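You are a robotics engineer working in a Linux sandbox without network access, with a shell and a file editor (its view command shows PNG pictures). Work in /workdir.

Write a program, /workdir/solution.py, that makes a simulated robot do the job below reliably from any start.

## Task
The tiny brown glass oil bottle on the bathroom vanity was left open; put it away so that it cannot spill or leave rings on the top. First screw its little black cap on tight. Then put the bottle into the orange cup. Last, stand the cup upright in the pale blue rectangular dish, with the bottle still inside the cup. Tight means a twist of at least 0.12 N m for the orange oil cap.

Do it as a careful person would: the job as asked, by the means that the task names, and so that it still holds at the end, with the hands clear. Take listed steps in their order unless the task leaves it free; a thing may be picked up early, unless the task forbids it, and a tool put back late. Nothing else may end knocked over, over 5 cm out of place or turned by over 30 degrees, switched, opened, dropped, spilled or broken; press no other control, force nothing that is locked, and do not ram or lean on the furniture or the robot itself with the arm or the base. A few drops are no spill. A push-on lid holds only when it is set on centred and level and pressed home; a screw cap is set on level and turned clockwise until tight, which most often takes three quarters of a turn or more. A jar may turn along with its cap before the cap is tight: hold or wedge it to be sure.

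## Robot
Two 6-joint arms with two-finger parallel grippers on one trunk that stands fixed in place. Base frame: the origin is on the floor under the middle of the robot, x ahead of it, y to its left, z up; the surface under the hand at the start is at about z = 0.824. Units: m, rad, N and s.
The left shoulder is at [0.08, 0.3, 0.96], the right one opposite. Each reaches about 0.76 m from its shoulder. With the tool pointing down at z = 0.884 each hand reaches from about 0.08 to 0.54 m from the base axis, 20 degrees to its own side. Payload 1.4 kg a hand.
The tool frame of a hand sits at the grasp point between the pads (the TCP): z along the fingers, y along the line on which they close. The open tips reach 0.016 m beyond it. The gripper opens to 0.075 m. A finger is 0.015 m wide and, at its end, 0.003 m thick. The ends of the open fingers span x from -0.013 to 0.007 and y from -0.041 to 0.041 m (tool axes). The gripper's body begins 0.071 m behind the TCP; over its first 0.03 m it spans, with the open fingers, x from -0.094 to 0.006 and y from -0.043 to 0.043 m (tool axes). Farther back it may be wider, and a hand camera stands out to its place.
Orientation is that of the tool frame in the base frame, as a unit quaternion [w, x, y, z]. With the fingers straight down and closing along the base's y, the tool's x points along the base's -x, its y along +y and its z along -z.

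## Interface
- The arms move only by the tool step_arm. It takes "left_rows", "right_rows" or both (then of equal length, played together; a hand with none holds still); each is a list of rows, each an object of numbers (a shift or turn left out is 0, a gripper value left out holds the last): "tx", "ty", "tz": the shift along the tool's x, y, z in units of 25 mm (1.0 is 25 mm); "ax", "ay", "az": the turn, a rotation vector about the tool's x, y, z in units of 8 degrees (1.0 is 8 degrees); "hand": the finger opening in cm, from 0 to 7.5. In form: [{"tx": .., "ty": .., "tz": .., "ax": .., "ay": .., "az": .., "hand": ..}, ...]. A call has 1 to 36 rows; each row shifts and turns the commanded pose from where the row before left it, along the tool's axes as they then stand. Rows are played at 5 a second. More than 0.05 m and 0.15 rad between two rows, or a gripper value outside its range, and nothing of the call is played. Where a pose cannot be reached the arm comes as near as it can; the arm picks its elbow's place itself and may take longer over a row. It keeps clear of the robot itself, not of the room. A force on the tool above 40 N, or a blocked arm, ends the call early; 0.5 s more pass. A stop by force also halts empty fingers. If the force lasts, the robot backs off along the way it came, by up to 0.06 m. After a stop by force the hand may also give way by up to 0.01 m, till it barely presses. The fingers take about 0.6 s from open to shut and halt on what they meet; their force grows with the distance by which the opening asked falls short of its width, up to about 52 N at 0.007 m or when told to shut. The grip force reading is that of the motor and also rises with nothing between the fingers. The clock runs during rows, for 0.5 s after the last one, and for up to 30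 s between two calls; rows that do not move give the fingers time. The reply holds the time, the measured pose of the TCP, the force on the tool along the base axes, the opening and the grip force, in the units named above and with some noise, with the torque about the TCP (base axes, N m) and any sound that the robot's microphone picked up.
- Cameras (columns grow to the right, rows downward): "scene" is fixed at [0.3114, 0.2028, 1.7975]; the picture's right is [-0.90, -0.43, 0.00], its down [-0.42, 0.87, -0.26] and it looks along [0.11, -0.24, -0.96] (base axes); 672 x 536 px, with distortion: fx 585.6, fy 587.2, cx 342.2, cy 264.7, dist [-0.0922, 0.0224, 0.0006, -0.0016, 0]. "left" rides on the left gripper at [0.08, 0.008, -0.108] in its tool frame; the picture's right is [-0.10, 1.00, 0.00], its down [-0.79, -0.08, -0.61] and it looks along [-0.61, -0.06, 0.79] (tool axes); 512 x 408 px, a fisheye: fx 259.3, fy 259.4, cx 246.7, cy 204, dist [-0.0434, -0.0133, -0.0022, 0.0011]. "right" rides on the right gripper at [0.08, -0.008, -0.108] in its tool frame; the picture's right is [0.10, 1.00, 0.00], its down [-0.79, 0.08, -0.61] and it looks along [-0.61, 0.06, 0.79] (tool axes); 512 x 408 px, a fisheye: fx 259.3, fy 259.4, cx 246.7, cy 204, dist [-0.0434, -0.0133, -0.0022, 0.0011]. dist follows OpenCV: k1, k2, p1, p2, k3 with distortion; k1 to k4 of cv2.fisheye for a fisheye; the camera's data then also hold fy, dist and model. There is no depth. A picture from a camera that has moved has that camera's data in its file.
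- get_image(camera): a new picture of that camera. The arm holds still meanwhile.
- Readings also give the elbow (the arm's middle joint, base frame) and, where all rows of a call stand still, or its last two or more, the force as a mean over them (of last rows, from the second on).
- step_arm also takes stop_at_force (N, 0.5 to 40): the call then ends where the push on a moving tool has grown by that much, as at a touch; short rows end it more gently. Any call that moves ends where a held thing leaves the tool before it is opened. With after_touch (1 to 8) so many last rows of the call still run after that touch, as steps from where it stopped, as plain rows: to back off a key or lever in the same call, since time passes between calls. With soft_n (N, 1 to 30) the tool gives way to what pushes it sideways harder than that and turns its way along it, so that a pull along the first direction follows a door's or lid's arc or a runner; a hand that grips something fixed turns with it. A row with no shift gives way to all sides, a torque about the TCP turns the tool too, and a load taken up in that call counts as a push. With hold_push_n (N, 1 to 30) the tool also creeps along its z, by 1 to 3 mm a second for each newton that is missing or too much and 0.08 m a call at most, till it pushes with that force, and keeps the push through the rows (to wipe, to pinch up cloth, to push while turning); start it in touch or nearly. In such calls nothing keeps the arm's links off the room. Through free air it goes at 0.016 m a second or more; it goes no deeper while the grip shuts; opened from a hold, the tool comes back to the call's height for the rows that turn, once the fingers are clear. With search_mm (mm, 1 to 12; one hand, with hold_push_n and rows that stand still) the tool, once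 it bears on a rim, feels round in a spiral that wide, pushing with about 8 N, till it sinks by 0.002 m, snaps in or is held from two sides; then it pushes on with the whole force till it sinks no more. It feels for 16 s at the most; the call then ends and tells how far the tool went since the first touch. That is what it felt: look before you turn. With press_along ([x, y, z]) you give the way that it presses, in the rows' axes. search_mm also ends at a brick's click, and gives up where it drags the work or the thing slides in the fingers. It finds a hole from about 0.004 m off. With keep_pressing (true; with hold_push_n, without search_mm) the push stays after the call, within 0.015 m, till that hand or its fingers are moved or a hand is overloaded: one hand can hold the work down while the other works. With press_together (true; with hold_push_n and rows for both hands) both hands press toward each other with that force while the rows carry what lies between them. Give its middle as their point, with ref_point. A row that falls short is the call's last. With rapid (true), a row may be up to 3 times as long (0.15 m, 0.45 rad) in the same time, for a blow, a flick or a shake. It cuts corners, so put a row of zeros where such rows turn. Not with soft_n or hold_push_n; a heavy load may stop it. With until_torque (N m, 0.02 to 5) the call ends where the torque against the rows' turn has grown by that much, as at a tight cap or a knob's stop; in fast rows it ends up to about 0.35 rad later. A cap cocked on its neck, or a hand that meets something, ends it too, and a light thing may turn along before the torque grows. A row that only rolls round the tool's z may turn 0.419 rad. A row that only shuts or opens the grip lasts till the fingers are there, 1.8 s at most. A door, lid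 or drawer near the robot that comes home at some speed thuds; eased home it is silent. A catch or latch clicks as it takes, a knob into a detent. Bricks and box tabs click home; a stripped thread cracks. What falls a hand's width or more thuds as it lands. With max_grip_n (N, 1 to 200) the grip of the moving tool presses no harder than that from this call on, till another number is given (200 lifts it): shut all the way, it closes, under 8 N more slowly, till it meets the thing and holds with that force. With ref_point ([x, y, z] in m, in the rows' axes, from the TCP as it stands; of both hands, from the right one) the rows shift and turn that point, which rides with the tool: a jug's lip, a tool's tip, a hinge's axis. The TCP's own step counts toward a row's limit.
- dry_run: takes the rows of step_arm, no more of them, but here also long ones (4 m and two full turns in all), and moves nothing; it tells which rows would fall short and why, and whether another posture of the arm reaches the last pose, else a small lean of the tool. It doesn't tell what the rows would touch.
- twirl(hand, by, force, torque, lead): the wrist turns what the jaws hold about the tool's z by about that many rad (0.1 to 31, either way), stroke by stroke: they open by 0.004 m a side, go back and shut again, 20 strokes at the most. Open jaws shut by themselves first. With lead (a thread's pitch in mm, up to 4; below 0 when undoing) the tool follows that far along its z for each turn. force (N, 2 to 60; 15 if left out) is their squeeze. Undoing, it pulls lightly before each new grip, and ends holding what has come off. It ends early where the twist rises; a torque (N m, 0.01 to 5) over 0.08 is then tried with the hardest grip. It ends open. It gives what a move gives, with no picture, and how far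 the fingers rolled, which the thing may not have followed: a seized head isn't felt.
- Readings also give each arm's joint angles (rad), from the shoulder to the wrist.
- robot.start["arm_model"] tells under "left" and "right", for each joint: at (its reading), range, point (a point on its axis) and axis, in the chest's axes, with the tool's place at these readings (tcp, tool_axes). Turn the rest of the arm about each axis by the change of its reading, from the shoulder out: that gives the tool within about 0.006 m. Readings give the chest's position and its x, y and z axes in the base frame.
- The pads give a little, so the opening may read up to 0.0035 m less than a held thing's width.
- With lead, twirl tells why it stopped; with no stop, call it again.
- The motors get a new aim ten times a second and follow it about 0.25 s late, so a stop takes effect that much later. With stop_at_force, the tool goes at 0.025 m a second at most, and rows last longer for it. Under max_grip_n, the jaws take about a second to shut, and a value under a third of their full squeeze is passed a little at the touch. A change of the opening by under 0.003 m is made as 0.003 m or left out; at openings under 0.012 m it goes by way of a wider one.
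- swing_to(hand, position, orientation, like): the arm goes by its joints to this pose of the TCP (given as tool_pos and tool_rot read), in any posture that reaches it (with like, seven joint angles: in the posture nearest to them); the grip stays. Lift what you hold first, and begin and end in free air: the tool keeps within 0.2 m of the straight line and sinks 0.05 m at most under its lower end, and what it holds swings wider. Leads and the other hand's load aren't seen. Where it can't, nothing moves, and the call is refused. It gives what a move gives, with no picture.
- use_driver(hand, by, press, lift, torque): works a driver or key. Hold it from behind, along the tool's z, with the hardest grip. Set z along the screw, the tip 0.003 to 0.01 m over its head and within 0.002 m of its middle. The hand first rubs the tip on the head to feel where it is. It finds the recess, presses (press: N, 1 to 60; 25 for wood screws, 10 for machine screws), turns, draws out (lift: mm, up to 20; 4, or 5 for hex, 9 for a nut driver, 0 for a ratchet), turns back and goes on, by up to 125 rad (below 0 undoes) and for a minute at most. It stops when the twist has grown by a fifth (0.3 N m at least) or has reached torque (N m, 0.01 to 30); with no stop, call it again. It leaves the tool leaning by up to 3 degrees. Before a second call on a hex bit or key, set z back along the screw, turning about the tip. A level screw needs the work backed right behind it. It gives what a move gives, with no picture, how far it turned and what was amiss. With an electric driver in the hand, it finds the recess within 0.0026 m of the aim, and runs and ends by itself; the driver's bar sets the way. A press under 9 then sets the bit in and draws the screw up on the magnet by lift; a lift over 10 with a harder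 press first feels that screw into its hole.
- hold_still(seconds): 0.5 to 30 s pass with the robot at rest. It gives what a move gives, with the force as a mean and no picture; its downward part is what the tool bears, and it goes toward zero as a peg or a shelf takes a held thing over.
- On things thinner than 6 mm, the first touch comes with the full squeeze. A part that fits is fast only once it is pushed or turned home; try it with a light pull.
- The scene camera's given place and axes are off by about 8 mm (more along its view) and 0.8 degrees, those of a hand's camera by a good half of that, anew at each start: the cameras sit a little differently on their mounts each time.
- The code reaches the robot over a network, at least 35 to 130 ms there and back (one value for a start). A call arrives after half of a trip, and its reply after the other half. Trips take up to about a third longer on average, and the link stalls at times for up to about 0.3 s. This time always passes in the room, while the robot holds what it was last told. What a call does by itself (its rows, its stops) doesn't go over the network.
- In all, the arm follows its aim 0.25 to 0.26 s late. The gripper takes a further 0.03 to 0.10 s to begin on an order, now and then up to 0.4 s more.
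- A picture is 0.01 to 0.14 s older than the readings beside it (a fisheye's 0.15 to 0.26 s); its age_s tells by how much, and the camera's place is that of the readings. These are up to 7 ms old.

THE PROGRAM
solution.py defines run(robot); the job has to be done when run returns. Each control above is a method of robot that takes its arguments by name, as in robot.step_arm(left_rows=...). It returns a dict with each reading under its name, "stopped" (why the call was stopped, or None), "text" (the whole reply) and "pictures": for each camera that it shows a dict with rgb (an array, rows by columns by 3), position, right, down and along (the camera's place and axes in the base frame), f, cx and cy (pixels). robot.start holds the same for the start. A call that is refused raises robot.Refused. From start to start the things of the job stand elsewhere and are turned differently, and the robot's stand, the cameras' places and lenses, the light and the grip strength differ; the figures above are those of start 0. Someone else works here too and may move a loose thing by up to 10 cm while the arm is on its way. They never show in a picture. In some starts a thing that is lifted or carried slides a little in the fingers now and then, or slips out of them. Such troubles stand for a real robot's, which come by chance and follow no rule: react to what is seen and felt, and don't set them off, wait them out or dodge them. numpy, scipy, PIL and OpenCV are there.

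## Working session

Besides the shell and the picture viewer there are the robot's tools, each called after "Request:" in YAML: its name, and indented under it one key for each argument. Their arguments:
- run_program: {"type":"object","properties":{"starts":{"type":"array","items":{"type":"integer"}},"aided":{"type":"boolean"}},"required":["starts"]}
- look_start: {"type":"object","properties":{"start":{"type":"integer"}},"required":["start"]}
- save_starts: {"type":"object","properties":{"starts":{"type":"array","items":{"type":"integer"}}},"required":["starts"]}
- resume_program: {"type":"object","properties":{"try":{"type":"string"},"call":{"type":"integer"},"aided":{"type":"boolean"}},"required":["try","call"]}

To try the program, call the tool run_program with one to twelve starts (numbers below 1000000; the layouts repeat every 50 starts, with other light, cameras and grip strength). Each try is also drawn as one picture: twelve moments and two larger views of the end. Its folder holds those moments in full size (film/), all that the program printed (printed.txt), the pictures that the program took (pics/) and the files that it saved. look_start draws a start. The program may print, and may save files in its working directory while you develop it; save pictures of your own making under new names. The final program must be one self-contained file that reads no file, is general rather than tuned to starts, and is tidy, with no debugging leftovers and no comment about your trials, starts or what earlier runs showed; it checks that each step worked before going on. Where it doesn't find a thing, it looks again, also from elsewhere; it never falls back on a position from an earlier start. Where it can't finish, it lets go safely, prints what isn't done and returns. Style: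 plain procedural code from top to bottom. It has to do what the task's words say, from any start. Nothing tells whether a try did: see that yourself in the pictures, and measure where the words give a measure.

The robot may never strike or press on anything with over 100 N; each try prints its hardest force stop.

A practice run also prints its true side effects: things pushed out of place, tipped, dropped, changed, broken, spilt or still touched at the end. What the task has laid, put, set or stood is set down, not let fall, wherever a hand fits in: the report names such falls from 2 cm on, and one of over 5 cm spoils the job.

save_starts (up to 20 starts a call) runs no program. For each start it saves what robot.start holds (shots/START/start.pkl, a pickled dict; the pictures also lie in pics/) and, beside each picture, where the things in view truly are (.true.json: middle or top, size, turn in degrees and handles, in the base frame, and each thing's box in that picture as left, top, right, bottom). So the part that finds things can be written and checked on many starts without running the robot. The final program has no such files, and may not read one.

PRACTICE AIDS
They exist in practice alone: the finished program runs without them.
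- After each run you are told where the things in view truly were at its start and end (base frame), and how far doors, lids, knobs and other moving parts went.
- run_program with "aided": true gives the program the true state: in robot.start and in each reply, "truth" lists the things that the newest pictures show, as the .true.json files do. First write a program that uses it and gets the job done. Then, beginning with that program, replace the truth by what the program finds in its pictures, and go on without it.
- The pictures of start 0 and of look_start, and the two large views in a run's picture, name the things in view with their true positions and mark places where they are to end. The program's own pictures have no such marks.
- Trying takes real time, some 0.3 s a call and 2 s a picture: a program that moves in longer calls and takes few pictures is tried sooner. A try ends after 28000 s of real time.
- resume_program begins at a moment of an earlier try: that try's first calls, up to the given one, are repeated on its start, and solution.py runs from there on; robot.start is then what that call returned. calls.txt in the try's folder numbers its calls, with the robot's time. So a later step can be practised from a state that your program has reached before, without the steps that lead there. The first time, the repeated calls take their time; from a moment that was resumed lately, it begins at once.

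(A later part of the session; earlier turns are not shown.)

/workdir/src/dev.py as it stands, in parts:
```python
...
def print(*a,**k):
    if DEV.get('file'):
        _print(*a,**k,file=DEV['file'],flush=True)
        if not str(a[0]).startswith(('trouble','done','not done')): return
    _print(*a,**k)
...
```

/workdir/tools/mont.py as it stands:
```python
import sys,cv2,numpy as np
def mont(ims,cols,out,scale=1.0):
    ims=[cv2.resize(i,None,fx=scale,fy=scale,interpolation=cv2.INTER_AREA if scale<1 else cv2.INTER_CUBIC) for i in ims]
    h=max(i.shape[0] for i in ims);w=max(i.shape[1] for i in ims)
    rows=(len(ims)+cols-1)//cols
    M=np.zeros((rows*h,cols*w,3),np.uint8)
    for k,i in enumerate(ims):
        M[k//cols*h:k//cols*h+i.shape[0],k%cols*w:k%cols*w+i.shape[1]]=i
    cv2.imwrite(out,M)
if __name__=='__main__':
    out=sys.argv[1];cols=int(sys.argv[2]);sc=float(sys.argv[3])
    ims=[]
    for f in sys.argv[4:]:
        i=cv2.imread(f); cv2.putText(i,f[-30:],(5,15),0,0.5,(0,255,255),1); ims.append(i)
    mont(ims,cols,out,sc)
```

View /tmp/m.png

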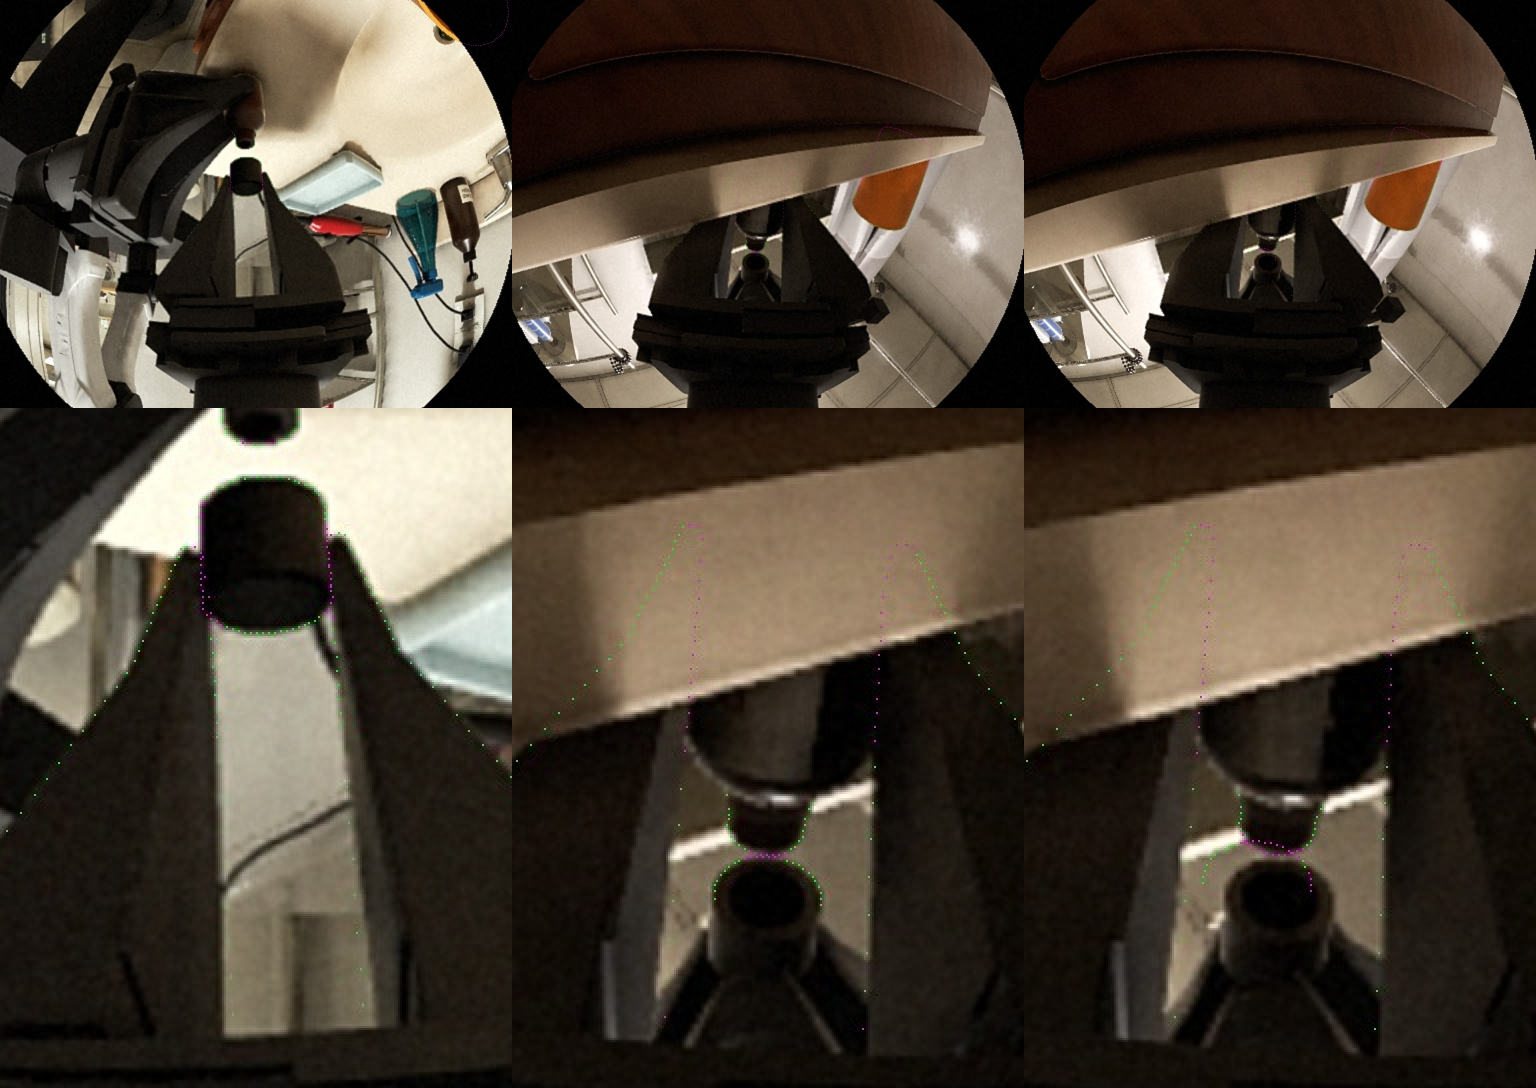

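```bash
cd /workdir && grep -n -B7 -A1 "^trouble" runs/017_start1/dev.txt | cut -c1-190 | head -64; grep -n -B3 -A1 "twist_cap" runs/017_start0/dev.txt | head -6| cut -c1-170;  grep -n -B3 -A1 "twist_cap" runs/017_start1/dev.txt | head -6| cut -c1-170
```

```text
21-   !! 26 step_arm ['the right forearm leant on something, up to 15 N']
22-   !! 27 step_arm ['the right forearm leant on something, up to 13 N']
23-   !! 28 step_arm ['the right forearm leant on something, up to 14 N']
24- pic12 right fingers:0.34/1.00 cup:1.00/0.56 bottle:0.24/0.73! | cap[ 3.3 -8.7  0. ]t0/0 bottle[ 0.9 -3.2  0.2]t0/0 cup[ 2.3 -6.9 -0.4]t0/0 0.4s
25-   search right bottle [350.29 -45.91 829.  ] 0.71
26-   !! 30 step_arm ['the right forearm leant on something, up to 17 N']
27-   !! 31 step_arm ["right hand out of reach, approached as far as the arm can: row 2 (row 2: the arm would meet the robot's body; short by 0.004 m and 0.017 rad)", 'the right forearm lean
28:trouble: the right hand was stopped (out of reach)
29-> let_go ['left'] call 31 t=52
--
33-> put_cap_on [] call 34 t=58
34-> locate ['cup', 'bottle', 'cap'] call 34 t=58
35- pic13 scene cup:0.79/1.00 bottle:0.84/1.00 cap:1.00/1.00 | cap[ 3.4 -8.7  0. ]t0/0 bottle[ 0.9 -3.3  0.2]t0/0 cup[ 2.4 -6.9 -0.4]t0/0 0.2s
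36-> hold_bottle [0.698] call 35 t=58
37-> grasp ['right', 'body', -0.257, 1.536] call 35 t=58
38- pic14 right fingers:0.69/1.00 cup:0.99/0.77 bottle:0.69/0.90 | cap[ 3.1 -9.1  0. ]t0/0 bottle[ 0.8 -3.5  0.3]t0/0 cup[ 2.1 -7.2 -0.4]t0/0 0.3s
39- pic15 scene cup:0.81/1.00 bottle:0.96/0.87 cap:1.00/1.00 | cap[ 3.2 -9.1  0. ]t0/0 bottle[ 0.8 -3.5  0.3]t0/0 cup[ 2.2 -7.3 -0.4]t0/0 0.2s
40:trouble: the right hand is held up by something
41-> let_go ['left'] call 41 t=70
--
246-   ease 8.7 rel [-2.3 -2.2  5.2] centres [-1.  -2.3 43.7] TRUE [-2. -4. 43.] 2 1 [1.2, -0.9, 0.5]
247-   !! 163 step_arm ['the right forearm leant on something, up to 13 N']
248-   ease -0.8 rel [ 0.3 -3.3  5.5] centres [ 1.5 -3.4 44. ] TRUE [ 1. -4. 44.] 1 1 [-0.2, 0.4, -0.9]
249-   !! 164 step_arm ['the right forearm leant on something, up to 14 N']
250-   ease -9.0 rel [ 1.4 -3.6 -0.6] centres [ 2.6 -3.7 37.9] TRUE [ 2. -4. 38.] 1 1 [-1.9, 1.8, 0.4]
251-   !! 165 step_arm ['the right forearm leant on something, up to 14 N']
252-   ease 8.8 rel [-0.1 -2.3  2.8] centres [ 1.1 -2.4 41.3] TRUE [ 0. -3. 41.] 2 1 [-0.3, -0.1, -0.8]
253:trouble: the cap does not go over the neck
254-> let_go ['left'] call 165 t=409
--
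414- pic63 scene cup:0.82/1.00 |   cup[ 2.6 -8.4 -0.6]t0/0 0.1s
415-> put_cup_in_dish [] call 315 t=747
416-> locate ['cup'] call 315 t=747
417- pic64 scene cup:0.82/1.00 |   cup[ 2.6 -8.4 -0.6]t0/0 0.1s
418-> grasp ['right', 'cup', 0.723, 0.785] call 316 t=747
419- pic65 right fingers:0.98/0.97 cup:0.86/0.95 |   cup[ 2.4 -9.  -0.6]t0/0 0.1s
420- pic66 scene cup:0.97/0.66 |   cup[ 2.4 -9.  -0.6]t0/0 0.1s
421:trouble: the right hand is held up by something
422-> let_go ['left'] call 322 t=759
423-> let_go ['right'] call 322 t=759
424-> put_cup_in_dish [] call 325 t=766
425-> locate ['cup'] call 325 t=766
426- pic67 scene cup:0.80/1.00 |   cup[ 2.4 -9.  -0.6]t0/0 0.1s
427-> grasp ['right', 'cup', 0.722, 0.785] call 326 t=766
428- pic68 right fingers:0.96/0.97 cup:0.96/0.96 |   cup[ 2.5 -8.9 -0.5]t0/0 0.1s
429- pic69 scene cup:0.93/0.69 |   cup[ 2.5 -8.9 -0.5]t0/0 0.1s
430:trouble: the right hand is held up by something
431-> let_go ['left'] call 332 t=777
432-> let_go ['right'] call 332 t=777
433-> put_cup_in_dish [] call 335 t=784
434-> locate ['cup'] call 335 t=784
435- pic70 scene cup:0.83/1.00 |   cup[ 2.5 -8.9 -0.5]t0/0 0.1s
436-> grasp ['right', 'cup', 0.722, 0.785] call 336 t=784
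437- pic71 right fingers:0.97/0.98 cup:0.94/0.96 |   cup[ 2.5 -8.9 -0.5]t0/0 0.1s
438- pic72 scene cup:0.93/0.68 |   cup[ 2.5 -8.9 -0.5]t0/0 0.1s
439:trouble: the right hand is held up by something
440-> let_go ['left'] call 342 t=795
441-> let_go ['right'] call 342 t=795
442-> put_cup_in_dish [] call 345 t=802
443-> locate ['cup'] call 345 t=802
444- pic73 scene cup:0.82/1.00 |   cup[ 2.5 -8.9 -0.5]t0/0 0.1s
445-> grasp ['right', 'cup', 0.722, 0.785] call 346 t=802
446- pic74 right fingers:0.97/0.98 cup:0.90/0.96 |   cup[ 2.5 -8.9 -0.5]t0/0 0.1s
447- pic75 scene cup:0.93/0.68 |   cup[ 2.5 -8.9 -0.5]t0/0 0.1s
195-   ease -1.0 rel [-2.6 -1.3  6.4] centres [-1.6 -1.5 44.9] TRUE [-1.  1. 43.] 2 0 [-3.3, 2.4, -0.4]
196-   ease -9.9 rel [-0.7 -3.2 -5. ] centres [ 0.2 -3.5 33.5] TRUE [ 1.  0. 31.] 1 1 [4.0, -2.0, 2.3]
197-   ease -4.5 rel [-0.6 -3.1 -5.3] centres [ 0.3 -3.4 33.2] TRUE [ 0.  0. 31.] 1 1 [1.1, -1.5, 1.1]
198:> twist_cap [0.393, 0.15] call 230 t=555
199-     twist False turned 22 cap y-158.0 t1 [0.389, -0.021, 0.89] bottle y-35.0 t1 [0.388, -0.021, 0.859] [0.01] [-0.04]
200-> tighten_cap [] call 232 t=560
330-   ease -6.1 rel [ 0.4  0.3 -3.4] centres [ 0.7 -0.  35.1] TRUE [ 0. -1. 35.] 0 0 [0.0, 1.1, 0.3]
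331-   !! 226 step_arm ['the right forearm leant on something, up to 15 N']
332-   ease -4.5 rel [ 1.4  1.  -6.4] centres [ 1.6  0.7 32.1] TRUE [ 0.  0. 31.] 1 1 [2.0, -0.7, 2.0]
333:> twist_cap [0.393, 0.15] call 226 t=534
334-   !! 227 step_arm ['the right forearm leant on something, up to 16 N']
--
```

```bash
cd /workdir && grep -n -A70 "seat_cap" runs/017_start2/dev.txt | cut -c1-170 | grep -v "ease [0-9]\|ease -0" | head -56; echo; grep -n -B12 "^trouble" runs/017_start5/dev.txt | cut -c1-190
```

```text
54:> seat_cap [-1.497] call 69 t=126
55- pic26 left fingers:0.70/0.90 cup:0.90/0.47 bottle:0.82/0.97 cap:0.94/0.44 | cap[-3.4 -9.  -2.2]t10/1 bottle[-4.5 -4.7 -0.9]t1/0 cup[-3.1 -6.2 -0.6]t0/0 0.2s
56-   ease -13.3 rel [ 0.   0.1 19.3] centres [ 0.6 -0.  57.8] TRUE [ 0.  4. 58.] 9 0 [0.6, -0.4, 0.0]
57- pic27 left fingers:0.79/0.90 cup:0.72/0.48 bottle:0.94/1.00 cap:0.72/0.55 | cap[-4.  -9.9 -1.1]t2/9 bottle[-4.8 -4.8 -0.7]t0/0 cup[-3.1 -6.2 -0.6]t0/0 0.2s
58- pic28 right fingers:0.21/0.51! | cap[-4.  -9.9 -1.1]t2/9 bottle[-5.2 -5.6 -0.9]t1/0 cup[-3.1 -6.2 -0.6]t0/0 0.1s
59-   ease -14.8 rel [-0.3 -1.4  6.5] centres [-0.1 -1.7 45. ] TRUE [-1.  3. 46.] 10 0 [-2.5, 0.2, -1.0]
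60-   ease -1.3 rel [-0.7  0.1  2.5] centres [-0.4 -0.2 41. ] TRUE [-2.  4. 41.] 10 0 [0.7, 0.3, -0.6]
63-   ease -11.3 rel [ 0.  -0.9 -3.3] centres [ 0.2 -1.2 35.2] TRUE [ 0.  3. 36.] 10 0 [1.3, 0.1, 0.6]
64-   ease -4.5 rel [ 0.6 -1.7 -3.4] centres [ 0.8 -1.8 35.1] TRUE [ 0.  3. 36.] 11 0 [-4.0, 0.0, -0.9]
68-   ease -9.0 rel [-0.4 -0.8 -0.2] centres [-0.1 -1.1 38.3] TRUE [-2.  3. 39.] 10 0 [-1.1, -0.6, 0.4]
70-   ease -1.6 rel [-0.9 -1.3  5.7] centres [-0.6 -1.5 44.2] TRUE [-1.  3. 44.] 10 0 [3.0, -0.5, 0.4]
72-   ease -8.1 rel [-2.   0.1 -1.6] centres [-1.7 -0.2 36.9] TRUE [-2.  4. 37.] 10 0 [-1.4, -0.3, 0.0]
73-   ease -4.5 rel [-0.2 -0.4 -3.2] centres [ 0.  -0.6 35.3] TRUE [ 0.  4. 36.] 10 0 [2.7, -0.5, 1.5]
76-   ease -1.3 rel [0.5 1.8 5.1] centres [ 0.8  1.5 43.6] TRUE [ 0.  6. 44.] 10 0 [-4.1, 0.8, -1.0]
77-   ease -8.6 rel [ 1.   0.8 -1.9] centres [ 1.3  0.5 36.6] TRUE [ 1.  5. 37.] 10 0 [-0.6, 0.4, 0.2]
78-   ease -4.5 rel [ 1.6 -0.1 -2.2] centres [ 1.7 -0.3 36.3] TRUE [ 2.  4. 37.] 11 0 [-2.4, 1.1, 0.1]
81- pic29 left fingers:0.80/0.90 cup:0.77/0.48 bottle:0.96/1.00 cap:0.78/0.53 | cap[ -3.4 -11.   -0.5]t1/10 bottle[-4.  -4.9 -0.6]t1/0 cup[-3.1 -6.2 -0.6]t0/0 0.2s
82- pic30 right fingers:0.21/0.52! | cap[ -3.4 -11.   -0.5]t1/10 bottle[-4.4 -5.7 -0.9]t1/0 cup[-3.1 -6.2 -0.6]t0/0 0.1s
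83-   ease -14.3 rel [-0.5 -1.7  5.5] centres [-0.2 -2.  44. ] TRUE [-1.  3. 45.] 9 0 [-2.6, -0.7, -1.6]
84-   ease -9.0 rel [ 0.7 -1.2 -1.4] centres [ 1.  -1.5 37.1] TRUE [ 0.  4. 38.] 10 0 [-3.7, 0.2, -0.8]
85-   ease -4.5 rel [ 1.  -1.6 -3.5] centres [ 1.3 -1.8 35. ] TRUE [ 0.  3. 36.] 10 0 [2.5, 0.2, 0.6]
90-   ease -8.6 rel [ 1.7  0.1 -2.6] centres [ 2.  -0.2 35.9] TRUE [ 1.  5. 37.] 9 0 [-0.5, -0.9, 0.2]
91-   ease -4.5 rel [ 2.4 -1.2 -2.3] centres [ 2.7 -1.4 36.2] TRUE [ 2.  5. 37.] 10 0 [-1.3, 0.4, 0.6]
94-   ease -8.6 rel [-0.5  1.5 -0.5] centres [-0.1  1.2 38. ] TRUE [-1.  7. 39.] 9 0 [0.3, -1.0, 1.3]
96-   ease -2.1 rel [ 0.5 -0.2  4.6] centres [ 0.9 -0.5 43.1] TRUE [ 1.  6. 44.] 9 0 [-2.3, 0.2, -1.2]
98-   ease -2.0 rel [ 1.8 -1.4  5.5] centres [ 2.2 -1.7 44. ] TRUE [ 2.  4. 45.] 9 0 [0.7, 0.7, 1.4]
99-   ease -9.0 rel [ 1.6 -1.1 -2.6] centres [ 2.  -1.4 35.9] TRUE [ 1.  4. 37.] 10 0 [-2.6, -0.1, -1.5]
100-   ease -4.5 rel [ 1.5 -3.4 -2.5] centres [ 1.9 -3.6 36. ] TRUE [ 1.  4. 37.] 10 0 [-0.4, 0.4, 1.0]
103- pic31 left fingers:0.80/0.90 cup:0.80/0.49 bottle:0.96/1.00 cap:0.72/0.47 | cap[ -3.3 -12.5  -0.8]t1/9 bottle[-4.9 -4.2 -0.5]t1/0 cup[-3.1 -6.2 -0.6]t0/0 0.2s
104- pic32 right fingers:0.21/0.52! | cap[ -3.3 -12.5  -0.8]t1/9 bottle[-5.4 -5.1 -0.7]t1/0 cup[-3.1 -6.2 -0.6]t0/0 0.1s
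105-   ease -12.8 rel [-0.9 -1.5  5.7] centres [-0.7 -1.8 44.2] TRUE [-2.  7. 45.] 9 0 [-3.1, 0.0, -0.4]
108-   ease -1.1 rel [-1.5 -1.1  4.4] centres [-1.2 -1.4 42.9] TRUE [-3.  7. 44.] 8 0 [1.4, -0.3, 0.0]
109-   ease -7.9 rel [-2.9 -1.2 -2.6] centres [-2.6 -1.4 35.9] TRUE [-4.  6. 37.] 9 0 [0.0, 0.3, 0.9]
110-   ease -4.5 rel [ 0.2 -1.3 -3.5] centres [ 0.5 -1.6 35. ] TRUE [-1.  6. 36.] 9 0 [-3.2, -0.1, 0.5]
113-   ease -1.6 rel [-0.3  1.4  2.6] centres [ 0.1  1.1 41. ] TRUE [-1.  8. 42.] 9 0 [-2.0, -0.1, -0.9]
116-   ease -9.6 rel [ 0.7  1.6 -3.2] centres [ 1.   1.3 35.3] TRUE [ 0.  8. 37.] 9 0 [-2.2, -0.1, -1.0]
117-   ease -4.5 rel [ 1.3  1.  -3.6] centres [ 1.6  0.8 34.9] TRUE [ 1.  9. 36.] 9 0 [-0.4, -0.2, 1.2]
118-> twist_cap [0.393, 0.15] call 133 t=328
119-   !! 135 step_arm ['heard: thud']
120-     twist False turned 23 cap y-118.0 t93 [0.465, 0.102, 0.839] bottle y-42.0 t0 [0.481, 0.065, 0.859] [0.02] [-0.05]
121-> tighten_cap [] call 135 t=333
122-trouble: the fingers did not close on the cap
123-> let_go ['left'] call 140 t=349
124-> let_go ['right'] call 143 t=356

69-   ease -1.5 rel [ 2.2 -0.9  7. ] centres [ 2.1 -0.9 45.5] TRUE [ 0. -8. 38.] 5 0 [2.5, 0.0, 2.9]
70-   ease -1.5 rel [ 0.8 -0.8  7.1] centres [ 0.8 -0.9 45.6] TRUE [ 0. -7. 38.] 5 0 [2.0, -0.4, 3.2]
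71-   ease -1.5 rel [ 0.1 -0.5  6.8] centres [ 0.1 -0.6 45.3] TRUE [-1. -7. 38.] 4 0 [1.7, -0.9, 4.2]
72-   ease -10.3 rel [ 0.5 -2.   6.1] centres [ 0.4 -1.9 44.6] TRUE [ 0. -8. 39.] 6 0 [-0.5, 1.3, 4.2]
73-   ease 4.2 rel [ 1.  -2.3  6.4] centres [ 0.9 -2.3 44.9] TRUE [ 0. -9. 39.] 6 0 [-1.0, 0.9, 3.7]
74-   ease 4.9 rel [ 1.8 -0.9  6.6] centres [ 1.7 -0.9 45.1] TRUE [-1. -8. 38.] 5 0 [-1.6, 0.2, 3.5]
75-   ease -1.1 rel [ 0.9 -0.3  6.6] centres [ 0.9 -0.3 45.1] TRUE [-1. -8. 38.] 5 0 [0.1, 0.2, 3.1]
76-   ease -1.1 rel [0.6 0.4 6.3] centres [ 0.5  0.4 44.8] TRUE [-1. -7. 39.] 5 0 [-0.9, 1.0, 1.9]
77-   ease -0.9 rel [-0.2  0.8  6.3] centres [-0.2  0.7 44.8] TRUE [-2. -6. 39.] 5 0 [-2.1, 0.6, 3.9]
78-   ease -9.8 rel [-0.2 -0.3  5.8] centres [-0.1 -0.3 44.3] TRUE [-1. -7. 39.] 6 0 [0.3, 0.0, 5.5]
79-   ease 4.4 rel [ 0.7 -0.4  6.1] centres [ 0.7 -0.4 44.6] TRUE [-1. -8. 39.] 5 0 [-1.0, -0.3, 4.2]
80-   ease 19.6 rel [-1.9  5.5  7. ] centres [-1.7  5.1 45.5] TRUE [-4. -2. 37.] 3 0 [-0.7, 0.3, 0.6]
81:trouble: the left hand is held up by something
```

```bash
cd /workdir && grep -n -A26 "grasp \['left', 'cap'" runs/017_start5/dev.txt | cut -c1-190; grep turning runs/017_start[25]/dev.txt; tail -12 runs/017_start5/dev.txt | cut -c1-190;  grep -n -A9 "grasp \['left', 'cap'" runs/017_start2/dev.txt | cut -c1-190; python3 tools/mont.py /tmp/m.png 3 0.5 runs/017_start2/o025.jpg runs/017_start2/o026.jpg runs/017_start2/o028.jpg runs/017_start5/o025.jpg runs/017_start5/o027.jpg runs/017_start5/o028.jpg
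```

```text
43:> grasp ['left', 'cap', -1.041, 0.96] call 53 t=92
44- pic21 left fingers:0.78/1.00 cup:0.90/1.00 bottle:0.67/1.00 cap:1.00/0.73 | cap[ 0.9 -3.4  0. ]t0/0 bottle[ 1.1 -1.2 -0.7]t0/0 cup[ 0.5 -3.6 -0.5]t0/0 0.2s
45- pic22 scene cup:0.75/1.00 bottle:1.00/0.37 | cap[ 0.9 -3.4  0. ]t0/0 bottle[ 0.9 -1.4 -0.7]t0/0 cup[ 0.5 -3.6 -0.5]t0/0 0.2s
46- pic23 left fingers:0.69/0.95 cup:0.90/0.78 bottle:0.72/1.00 cap:0.89/0.71 | cap[ 1.1 -3.6 -0. ]t0/0 bottle[ 1.9 -1.4 -0.9]t0/0 cup[ 0.6 -3.7 -0.5]t0/0 0.2s
47- pic24 left fingers:0.71/0.97 cup:0.88/0.72 bottle:0.68/1.00 cap:0.98/0.64 | cap[ 1.  -3.6 -0. ]t0/0 bottle[ 1.8 -1.6 -0.9]t0/0 cup[ 0.6 -3.8 -0.4]t0/0 0.2s
48-    left p [641.27 207.4  847.02] lag [-0.09 -0.11  0.48  0.04  0.01  0.04] F [0.0, 0.1, -0.3] T [-0.01, 0.0, 0.0] w 0.0176 31.9
49-  T  114.8 cap[645, 206, 837]y-46t0 bottle[393, -16, 859]y-25t0 cup[568, 161, 872]y-103t0
50- pic25 left fingers:0.80/0.87 cup:0.91/0.78 bottle:0.70/1.00 cap:1.00/0.42 | cap[ 0.7 -4.7  0.5]t2/2 bottle[ 1.9 -1.6 -0.9]t0/0 cup[ 0.8 -3.9 -0.4]t0/0 0.2s
51-> seat_cap [-1.741] call 67 t=116
52- pic26 left fingers:0.79/0.87 bottle:1.00/0.90 cap:1.00/0.32 | cap[ 2.8 -0.5  1.1]t1/0 bottle[ 1.7 -1.6 -0.9]t0/0 cup[ 0.7 -3.8 -0.4]t0/0 0.2s
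53-   ease -15.4 rel [-0.2 -0.8 22.6] centres [-0.2 -0.9 61.1] TRUE [ 0.  0. 58.] 1 0 [1.5, -0.2, 1.0]
54- pic27 left fingers:0.81/0.86 bottle:0.91/0.88 | cap[ 1.5 -1.2  1.1]t0/1 bottle[ 1.2 -1.4  0. ]t0/0 cup[ 0.7 -3.7 -0.4]t0/0 0.1s
55- pic28 right fingers:0.36/0.66 cup:1.00/0.47 bottle:0.95/0.83 cap:0.67/0.46 | cap[3.  4.7 6.4]t4/1 bottle[ 0.6 -2.3  0. ]t0/0 cup[ 0.7 -3.8 -0.4]t0/0 0.4s
56-   ease -20.9 rel [-0.4 -1.4  7.7] centres [-0.4 -1.4 46.2] TRUE [-2. -8. 38.] 5 0 [1.1, -0.4, 0.9]
57-   ease -1.6 rel [-0.3 -1.9  7.2] centres [-0.3 -1.9 45.7] TRUE [-1. -8. 38.] 5 0 [-2.0, 0.4, 0.4]
58-   ease -1.1 rel [-0.4 -1.2  7.1] centres [-0.5 -1.2 45.6] TRUE [-2. -8. 38.] 5 0 [1.0, 0.3, 0.8]
59-   ease -1.1 rel [-1.   0.5  6.8] centres [-1.   0.4 45.3] TRUE [-2. -6. 38.] 5 0 [-3.7, -0.3, 0.8]
60-   ease -10.3 rel [-0.3 -2.4  6.9] centres [-0.3 -2.3 45.3] TRUE [-1. -9. 38.] 6 0 [0.3, 1.4, 2.9]
61-   ease 3.3 rel [ 0.5 -2.5  6.9] centres [ 0.4 -2.4 45.4] TRUE [ 0. -9. 38.] 6 0 [1.8, -0.9, 2.9]
62-   ease 5.3 rel [-0.6 -1.4  7.4] centres [-0.5 -1.4 45.9] TRUE [-2. -8. 38.] 5 0 [3.8, -1.3, 1.8]
63-   ease -1.7 rel [ 0.6 -0.8  7. ] centres [ 0.6 -0.8 45.5] TRUE [-2. -8. 38.] 5 0 [1.5, -0.5, 2.4]
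64-   ease -1.4 rel [ 0.6 -1.2  6.9] centres [ 0.6 -1.3 45.4] TRUE [-1. -8. 38.] 5 0 [-0.9, 0.2, 2.0]
65-   ease -1.3 rel [ 1.4 -1.1  7. ] centres [ 1.4 -1.1 45.5] TRUE [-1. -8. 38.] 4 0 [0.5, -0.1, 3.5]
66-   ease -10.5 rel [ 2.  -3.3  6.2] centres [ 1.9 -3.1 44.7] TRUE [  0. -10.  38.] 7 0 [-1.3, 2.4, 5.1]
67-   ease 4.1 rel [ 3.1 -3.7  6.6] centres [ 3.  -3.5 45.1] TRUE [  1. -10.  38.] 6 0 [2.5, -0.2, 4.4]
68-   ease 4.9 rel [ 3.2 -2.2  7.2] centres [ 3.1 -2.2 45.7] TRUE [  1. -10.  38.] 5 0 [2.2, -1.1, 1.8]
69-   ease -1.5 rel [ 2.2 -0.9  7. ] centres [ 2.1 -0.9 45.5] TRUE [ 0. -8. 38.] 5 0 [2.5, 0.0, 2.9]
runs/017_start2/dev.txt:   turning [array([ -86.,  -93., -101., -108.]), np.float64(20.0), array([ -41.,  -48.,  -56.,  -63.,  -71.,  -78.,  -86.,  -93., -101.])]
runs/017_start5/dev.txt:   turning [array([-100., -107., -115., -122.]), np.float64(20.0), array([ -55.,  -62.,  -70.,  -77.,  -85.,  -92., -100., -107., -115.])]
   ease -1.1 rel [0.6 0.4 6.3] centres [ 0.5  0.4 44.8] TRUE [-1. -7. 39.] 5 0 [-0.9, 1.0, 1.9]
   ease -0.9 rel [-0.2  0.8  6.3] centres [-0.2  0.7 44.8] TRUE [-2. -6. 39.] 5 0 [-2.1, 0.6, 3.9]
   ease -9.8 rel [-0.2 -0.3  5.8] centres [-0.1 -0.3 44.3] TRUE [-1. -7. 39.] 6 0 [0.3, 0.0, 5.5]
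   ease 4.4 rel [ 0.7 -0.4  6.1] centres [ 0.7 -0.4 44.6] TRUE [-1. -8. 39.] 5 0 [-1.0, -0.3, 4.2]
   ease 19.6 rel [-1.9  5.5  7. ] centres [-1.7  5.1 45.5] TRUE [-4. -2. 37.] 3 0 [-0.7, 0.3, 0.6]
trouble: the left hand is held up by something
> let_go ['left'] call 97 t=214
> carry ['left', [0.644, 0.201, 0.829], 0.1] call 99 t=216
 pic29 left fingers:0.81/0.84 bottle:0.88/0.95 cap:0.96/0.33 | cap[1.6 0.4 1.7]t11/10 bottle[ 0.6 -2.9 -0.5]t0/0 cup[ 0.5 -3.9 -0.4]t0/0 0.2s
 pic30 left fingers:0.89/0.85 cup:0.01/1.00! bottle:0.87/1.00 cap:1.00/0.42 | cap[ 1.9 -5.4  0.3]t3/2 bottle[ 0.4 -2.9 -0.8]t0/0 cup[-75.5 -63.8  -0.4]t0/0 0.3s
   search left cup [646.14 215.6  829.  ] 0.84
> lower ['left', [0.644, 0.201, 0.829]] call 103 t=224
46:> grasp ['left', 'cap', -0.873, 0.785] call 53 t=93
47- pic21 left fingers:0.78/1.00 cup:0.85/1.00 bottle:0.82/1.00 cap:1.00/0.87 | cap[-1.9 -7.1 -0. ]t0/0 bottle[-3.2 -3.7 -0.5]t1/0 cup[-2.6 -6.4 -0.7]t0/0 0.2s
48- pic22 scene cup:0.84/1.00 bottle:1.00/0.43 cap:1.00/0.76 | cap[-1.9 -7.1 -0. ]t0/0 bottle[-3.3 -4.  -0.5]t1/0 cup[-2.6 -6.3 -0.7]t0/0 0.3s
49- pic23 left fingers:0.82/1.00 cup:0.90/0.90 bottle:0.72/1.00 cap:1.00/0.74 | cap[-2.5 -7.1  0. ]t0/0 bottle[-3.9 -4.  -0.9]t1/0 cup[-3.  -6.3 -0.6]t0/0 0.2s
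50- pic24 left fingers:0.83/1.00 cup:0.95/0.82 bottle:0.83/1.00 cap:1.00/0.68 | cap[-2.6 -7.  -0. ]t0/0 bottle[-4.  -4.1 -1. ]t1/0 cup[-3.1 -6.2 -0.6]t0/0 0.2s
51-    left p [637.22 202.77 847.61] lag [-0.88  0.56 -0.14  0.06  0.19  0.08] F [-0.7, -0.5, 0.3] T [0.02, -0.04, -0.02] w 0.0179 32.4
52-  T  125.2 cap[644, 205, 837]y-45t0 bottle[482, 65, 859]y-41t0 cup[565, 143, 872]y-132t0
53- pic25 left fingers:0.78/0.85 cup:0.93/0.87 bottle:0.87/1.00 cap:1.00/0.59 | cap[-3.  -7.8  0.1]t2/1 bottle[-4.1 -4.1 -1.1]t1/0 cup[-3.  -6.2 -0.6]t0/0 0.2s
54-> seat_cap [-1.497] call 69 t=126
55- pic26 left fingers:0.70/0.90 cup:0.90/0.47 bottle:0.82/0.97 cap:0.94/0.44 | cap[-3.4 -9.  -2.2]t10/1 bottle[-4.5 -4.7 -0.9]t1/0 cup[-3.1 -6.2 -0.6]t0/0 0.2s
```

View /tmp/m.png

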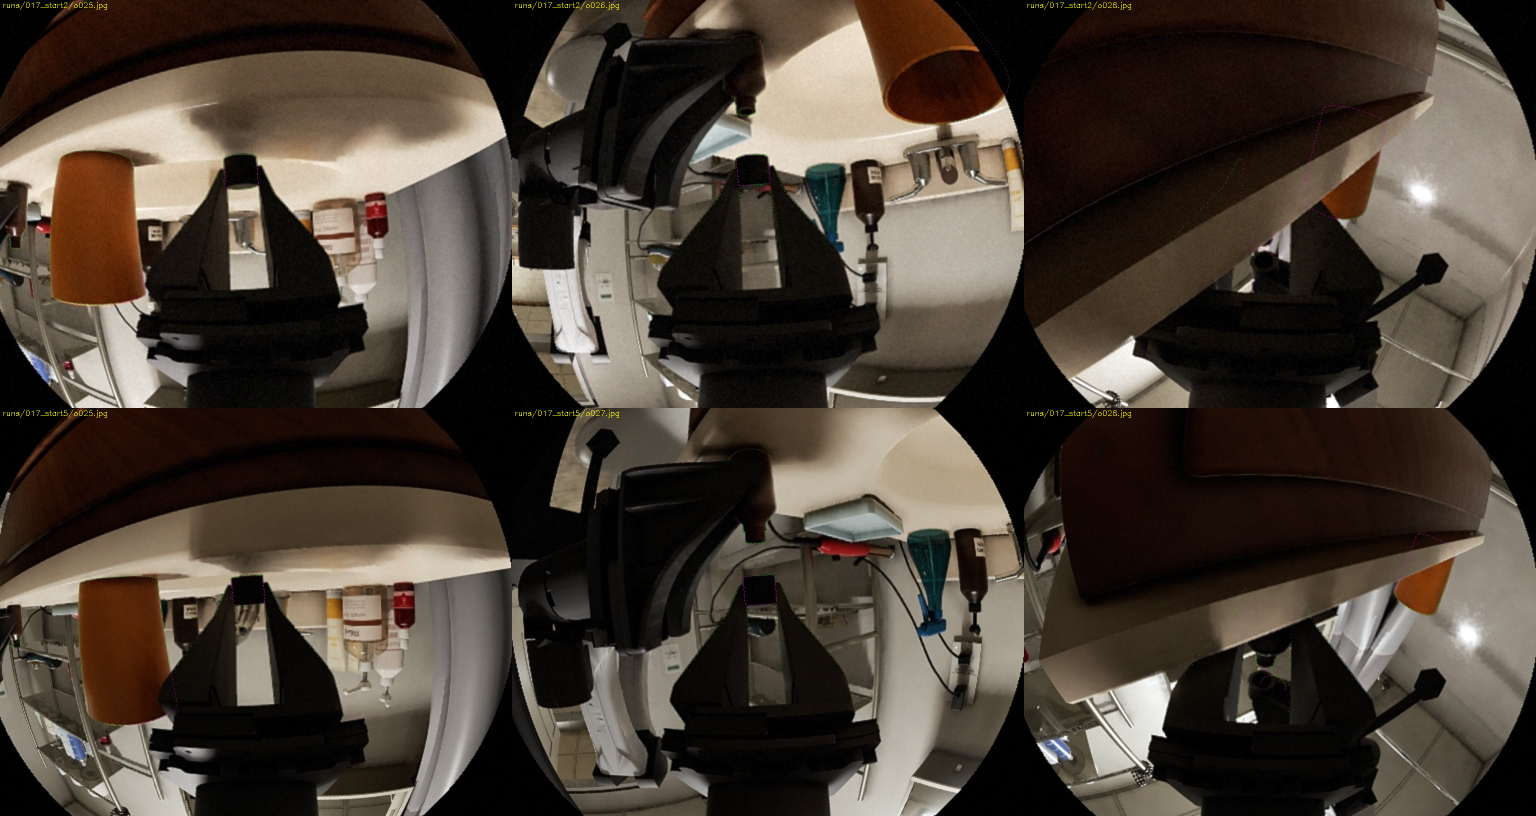

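```bash
cd /workdir && ls runs/017_start5/film runs/017_start1/film; tail -12 runs/017_start5/calls.txt | cut -c1-200; python3 tools/mont.py /tmp/m.png 2 1 runs/017_start5/film/09* runs/017_start5/film/11* runs/017_start1/film/03* runs/017_start1/pics/*scene*.png 2>&1 | tail -1; ls runs/017_start1/pics | head -40 | tr '\n' ' '
```

```text
runs/017_start1/film:
00_0s.png
01_36s.png
02_87s.png
03_138s.png
04_223s.png
05_349s.png
06_493s.png
07_620s.png
08_719s.png
09_754s.png
10_808s.png
11_839s.png

runs/017_start5/film:
00_0s.png
01_15s.png
02_32s.png
03_40s.png
04_57s.png
05_78s.png
06_90s.png
07_104s.png
08_131s.png
09_169s.png
10_200s.png
11_235s.png
94 203.2 s step_arm
95 206.7 s step_arm
96 210.1 s step_arm
97 213.5 s step_arm
98 215.0 s step_arm
99 216.2 s step_arm
100 217.3 s step_arm
101 217.4 s get_image
102 224.4 s step_arm
103 224.5 s get_image
104 232.0 s step_arm
105 235.4 s step_arm
000_left.json 000_left.png 000_right.json 000_right.png 000_scene.json 000_scene.png 003_scene.json 003_scene.png 005_left.json 005_left.png 008_left.json 008_left.png 010_left.json 010_left.png 014_right.json 014_right.png 017_right.json 017_right.png 019_right.json 019_right.png 021_scene.json 021_scene.png 022_scene.json 022_scene.png 026_right.json 026_right.png 027_scene.json 027_scene.png 029_right.json 029_right.png 034_right.json 034_right.png 042_scene.json 042_scene.png 046_right.json 046_right.png 047_scene.json 047_scene.png 055_scene.json 055_scene.png 
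```

```bash
cd /workdir && python3 tools/mont.py /tmp/m.png 2 1 runs/017_start5/film/10* runs/017_start5/film/11* runs/017_start1/film/03* runs/017_start1/film/10*; sed -n 99,106p runs/017_start5/calls.txt; python3 - <<'E'
import pickle,numpy as np
L=pickle.load(open('/workdir/runs/017_start1/log.pkl','rb'))
np.set_printoptions(precision=3,suppress=True)
for i in (25,26,27,28,30,31,40,41,44,45,46,47,48,49,50,51): 
    r=L[i][2]
    if L[i][0]=='step_arm': print(i,r['right_tool_pos'],r['right_joint angles'],r['right_elbow'],r['right_wrist_force'],[l for l in r['text'].split('\n') if 'leant' in l or 'reach' in l])
for i in (317,319,320,321,322):
    r=L[i][2]
    if L[i][0]=='step_arm': print(i,r['right_tool_pos'],r['right_joint angles'],r['right_wrist_force'],r['right_width'],len(L[i][1]['right_rows']),[l for l in r['text'].split('\n') if 'leant' in l or 'reach' in l or 'allow' in l])
print(L[0][2]['arm_model']['right'])
E
```

```text
99 216.2 s step_arm
100 217.3 s step_arm
101 217.4 s get_image
102 224.4 s step_arm
103 224.5 s get_image
104 232.0 s step_arm
105 235.4 s step_arm
26 [0.3452, -0.0375, 0.8523] [1.178, 0.707, 0.0, 2.423, -1.353, 2.991, 0.222] [0.1331, -0.1231, 1.1611] [-1.2, -1.8, 3.6] ['the right forearm leant on something, up to 15 N']
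27 [0.3458, -0.0398, 0.8523] [1.175, 0.709, 0.0, 2.426, -1.367, 2.99, 0.199] [0.1341, -0.123, 1.16] [-3.4, -1.1, 5.9] ['the right forearm leant on something, up to 13 N']
28 [0.345, -0.0387, 0.8518] [1.176, 0.709, 0.0, 2.428, -1.358, 2.991, 0.225] [0.1341, -0.123, 1.1608] [-3.8, -3.7, 8.9] ['the right forearm leant on something, up to 14 N']
30 [0.3463, -0.0367, 0.8517] [1.175, 0.712, 0.0, 2.428, -1.379, 2.976, 0.216] [0.134, -0.122, 1.1601] [-4.5, -1.7, 8.1] ['the right forearm leant on something, up to 17 N']
31 [0.3443, -0.0385, 0.8511] [1.178, 0.709, 0.0, 2.428, -1.354, 2.991, 0.222] [0.1329, -0.123, 1.161] [-7.1, -6.0, 16.5] ["right hand out of reach, approached as far as the arm can: row 2 (row 2: the arm would meet the robot's body; short by 0.004 m and 0.017 rad)", 'the right forearm leant on something, up to 21 N']
40 [0.3465, -0.0318, 0.8761] [1.182, 0.632, 0.0, 2.426, -1.346, 2.995, 0.209] [0.1272, -0.137, 1.173] [-0.6, -2.4, 3.6] []
41 [0.3467, -0.0306, 0.8734] [1.182, 0.639, 0.0, 2.414, -1.319, 2.998, 0.222] [0.1269, -0.136, 1.172] [0.5, 0.2, -0.8] []
44 [0.2577, -0.2857, 0.9754] [0.052, -0.492, 0.0, 2.218, 1.023, 1.515, -0.124] [-0.0449, -0.305, 1.1931] [-2.7, 1.0, -3.7] []
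46 [0.2578, -0.2858, 0.9755] [0.052, -0.492, 0.0, 2.217, 1.023, 1.515, -0.124] [-0.0449, -0.305, 1.1931] [-1.9, 0.2, -2.4] []
47 [0.347, -0.0358, 0.9107] [1.175, 0.464, 0.0, 2.438, -1.154, 2.986, 0.222] [0.1129, -0.1732, 1.1962] [-0.5, -2.2, 1.9] []
50 [0.3464, -0.0316, 0.8767] [1.182, 0.625, 0.0, 2.419, -1.312, 2.998, 0.22] [0.1259, -0.1389, 1.1741] [-1.5, -3.3, 3.8] []
51 [0.3469, -0.0304, 0.8759] [1.182, 0.635, 0.0, 2.417, -1.34, 2.997, 0.215] [0.1269, -0.136, 1.1719] [-0.5, 0.2, 1.1] []
317 [0.2503, -0.2889, 0.9974] [0.072, -0.499, 0.0, 2.131, 1.129, 1.56, -0.099] [-1.4, 0.7, -1.3] 0.0748 3 ["right joints allow a turn about the tool's z of: [2.443, -2.094]"]
321 [0.4978, 0.0876, 0.9162] [0.731, 0.714, 0.0, 1.279, 0.339, 1.597, 0.009] [-0.7, -1.1, -1.4] 0.0748 3 ["right joints allow a turn about the tool's z of: [2.094, -2.094]"]
322 [0.4985, 0.0873, 0.9093] [0.73, 0.728, 0.0, 1.278, 0.333, 1.593, 0.002] [-2.2, -1.4, -1.5] 0.0748 14 ["right joints allow a turn about the tool's z of: [2.094, -2.094]"]
{'at': [0.20508, 0.45937, 0.0, 1.63729, 1.04022, 1.57743, 0.20473], 'range': [[-2.58309, 3.01942], [-1.53589, 2.05949], [0.0, 0.0], [0.03491, 3.05433], [-1.53589, 1.53589], [0.03491, 3.10669], [-2.05949, 2.05949]], 'point': [[0.06, -0.3, -0.0409], [0.0796, -0.2959, 0.0], [0.0796, -0.2959, 0.0], [0.1942, -0.2721, 0.2366], [0.4311, -0.2228, 0.1656], [0.4701, -0.2147, 0.0918], [0.4317, -0.2229, 0.0563]], 'axis': [[0.0, 0.0, 1.0], [-0.2037, 0.979, 0.0], [0.0, 0.0, 0.0], [-0.2037, 0.979, 0.0], [-0.2037, 0.979, 0.0], [-0.979, -0.2037, -0.0048], [0.0061, -0.0055, -1.0]], 'slides': [False, False, False, False, False, False, False], 'tcp': [0.3885, -0.2237, -0.075], 'tool_axes': [[-1.0, -0.0004, -0.0061], [-0.0004, 1.0, -0.0055], [0.0061, -0.0055, -1.0]]}
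```

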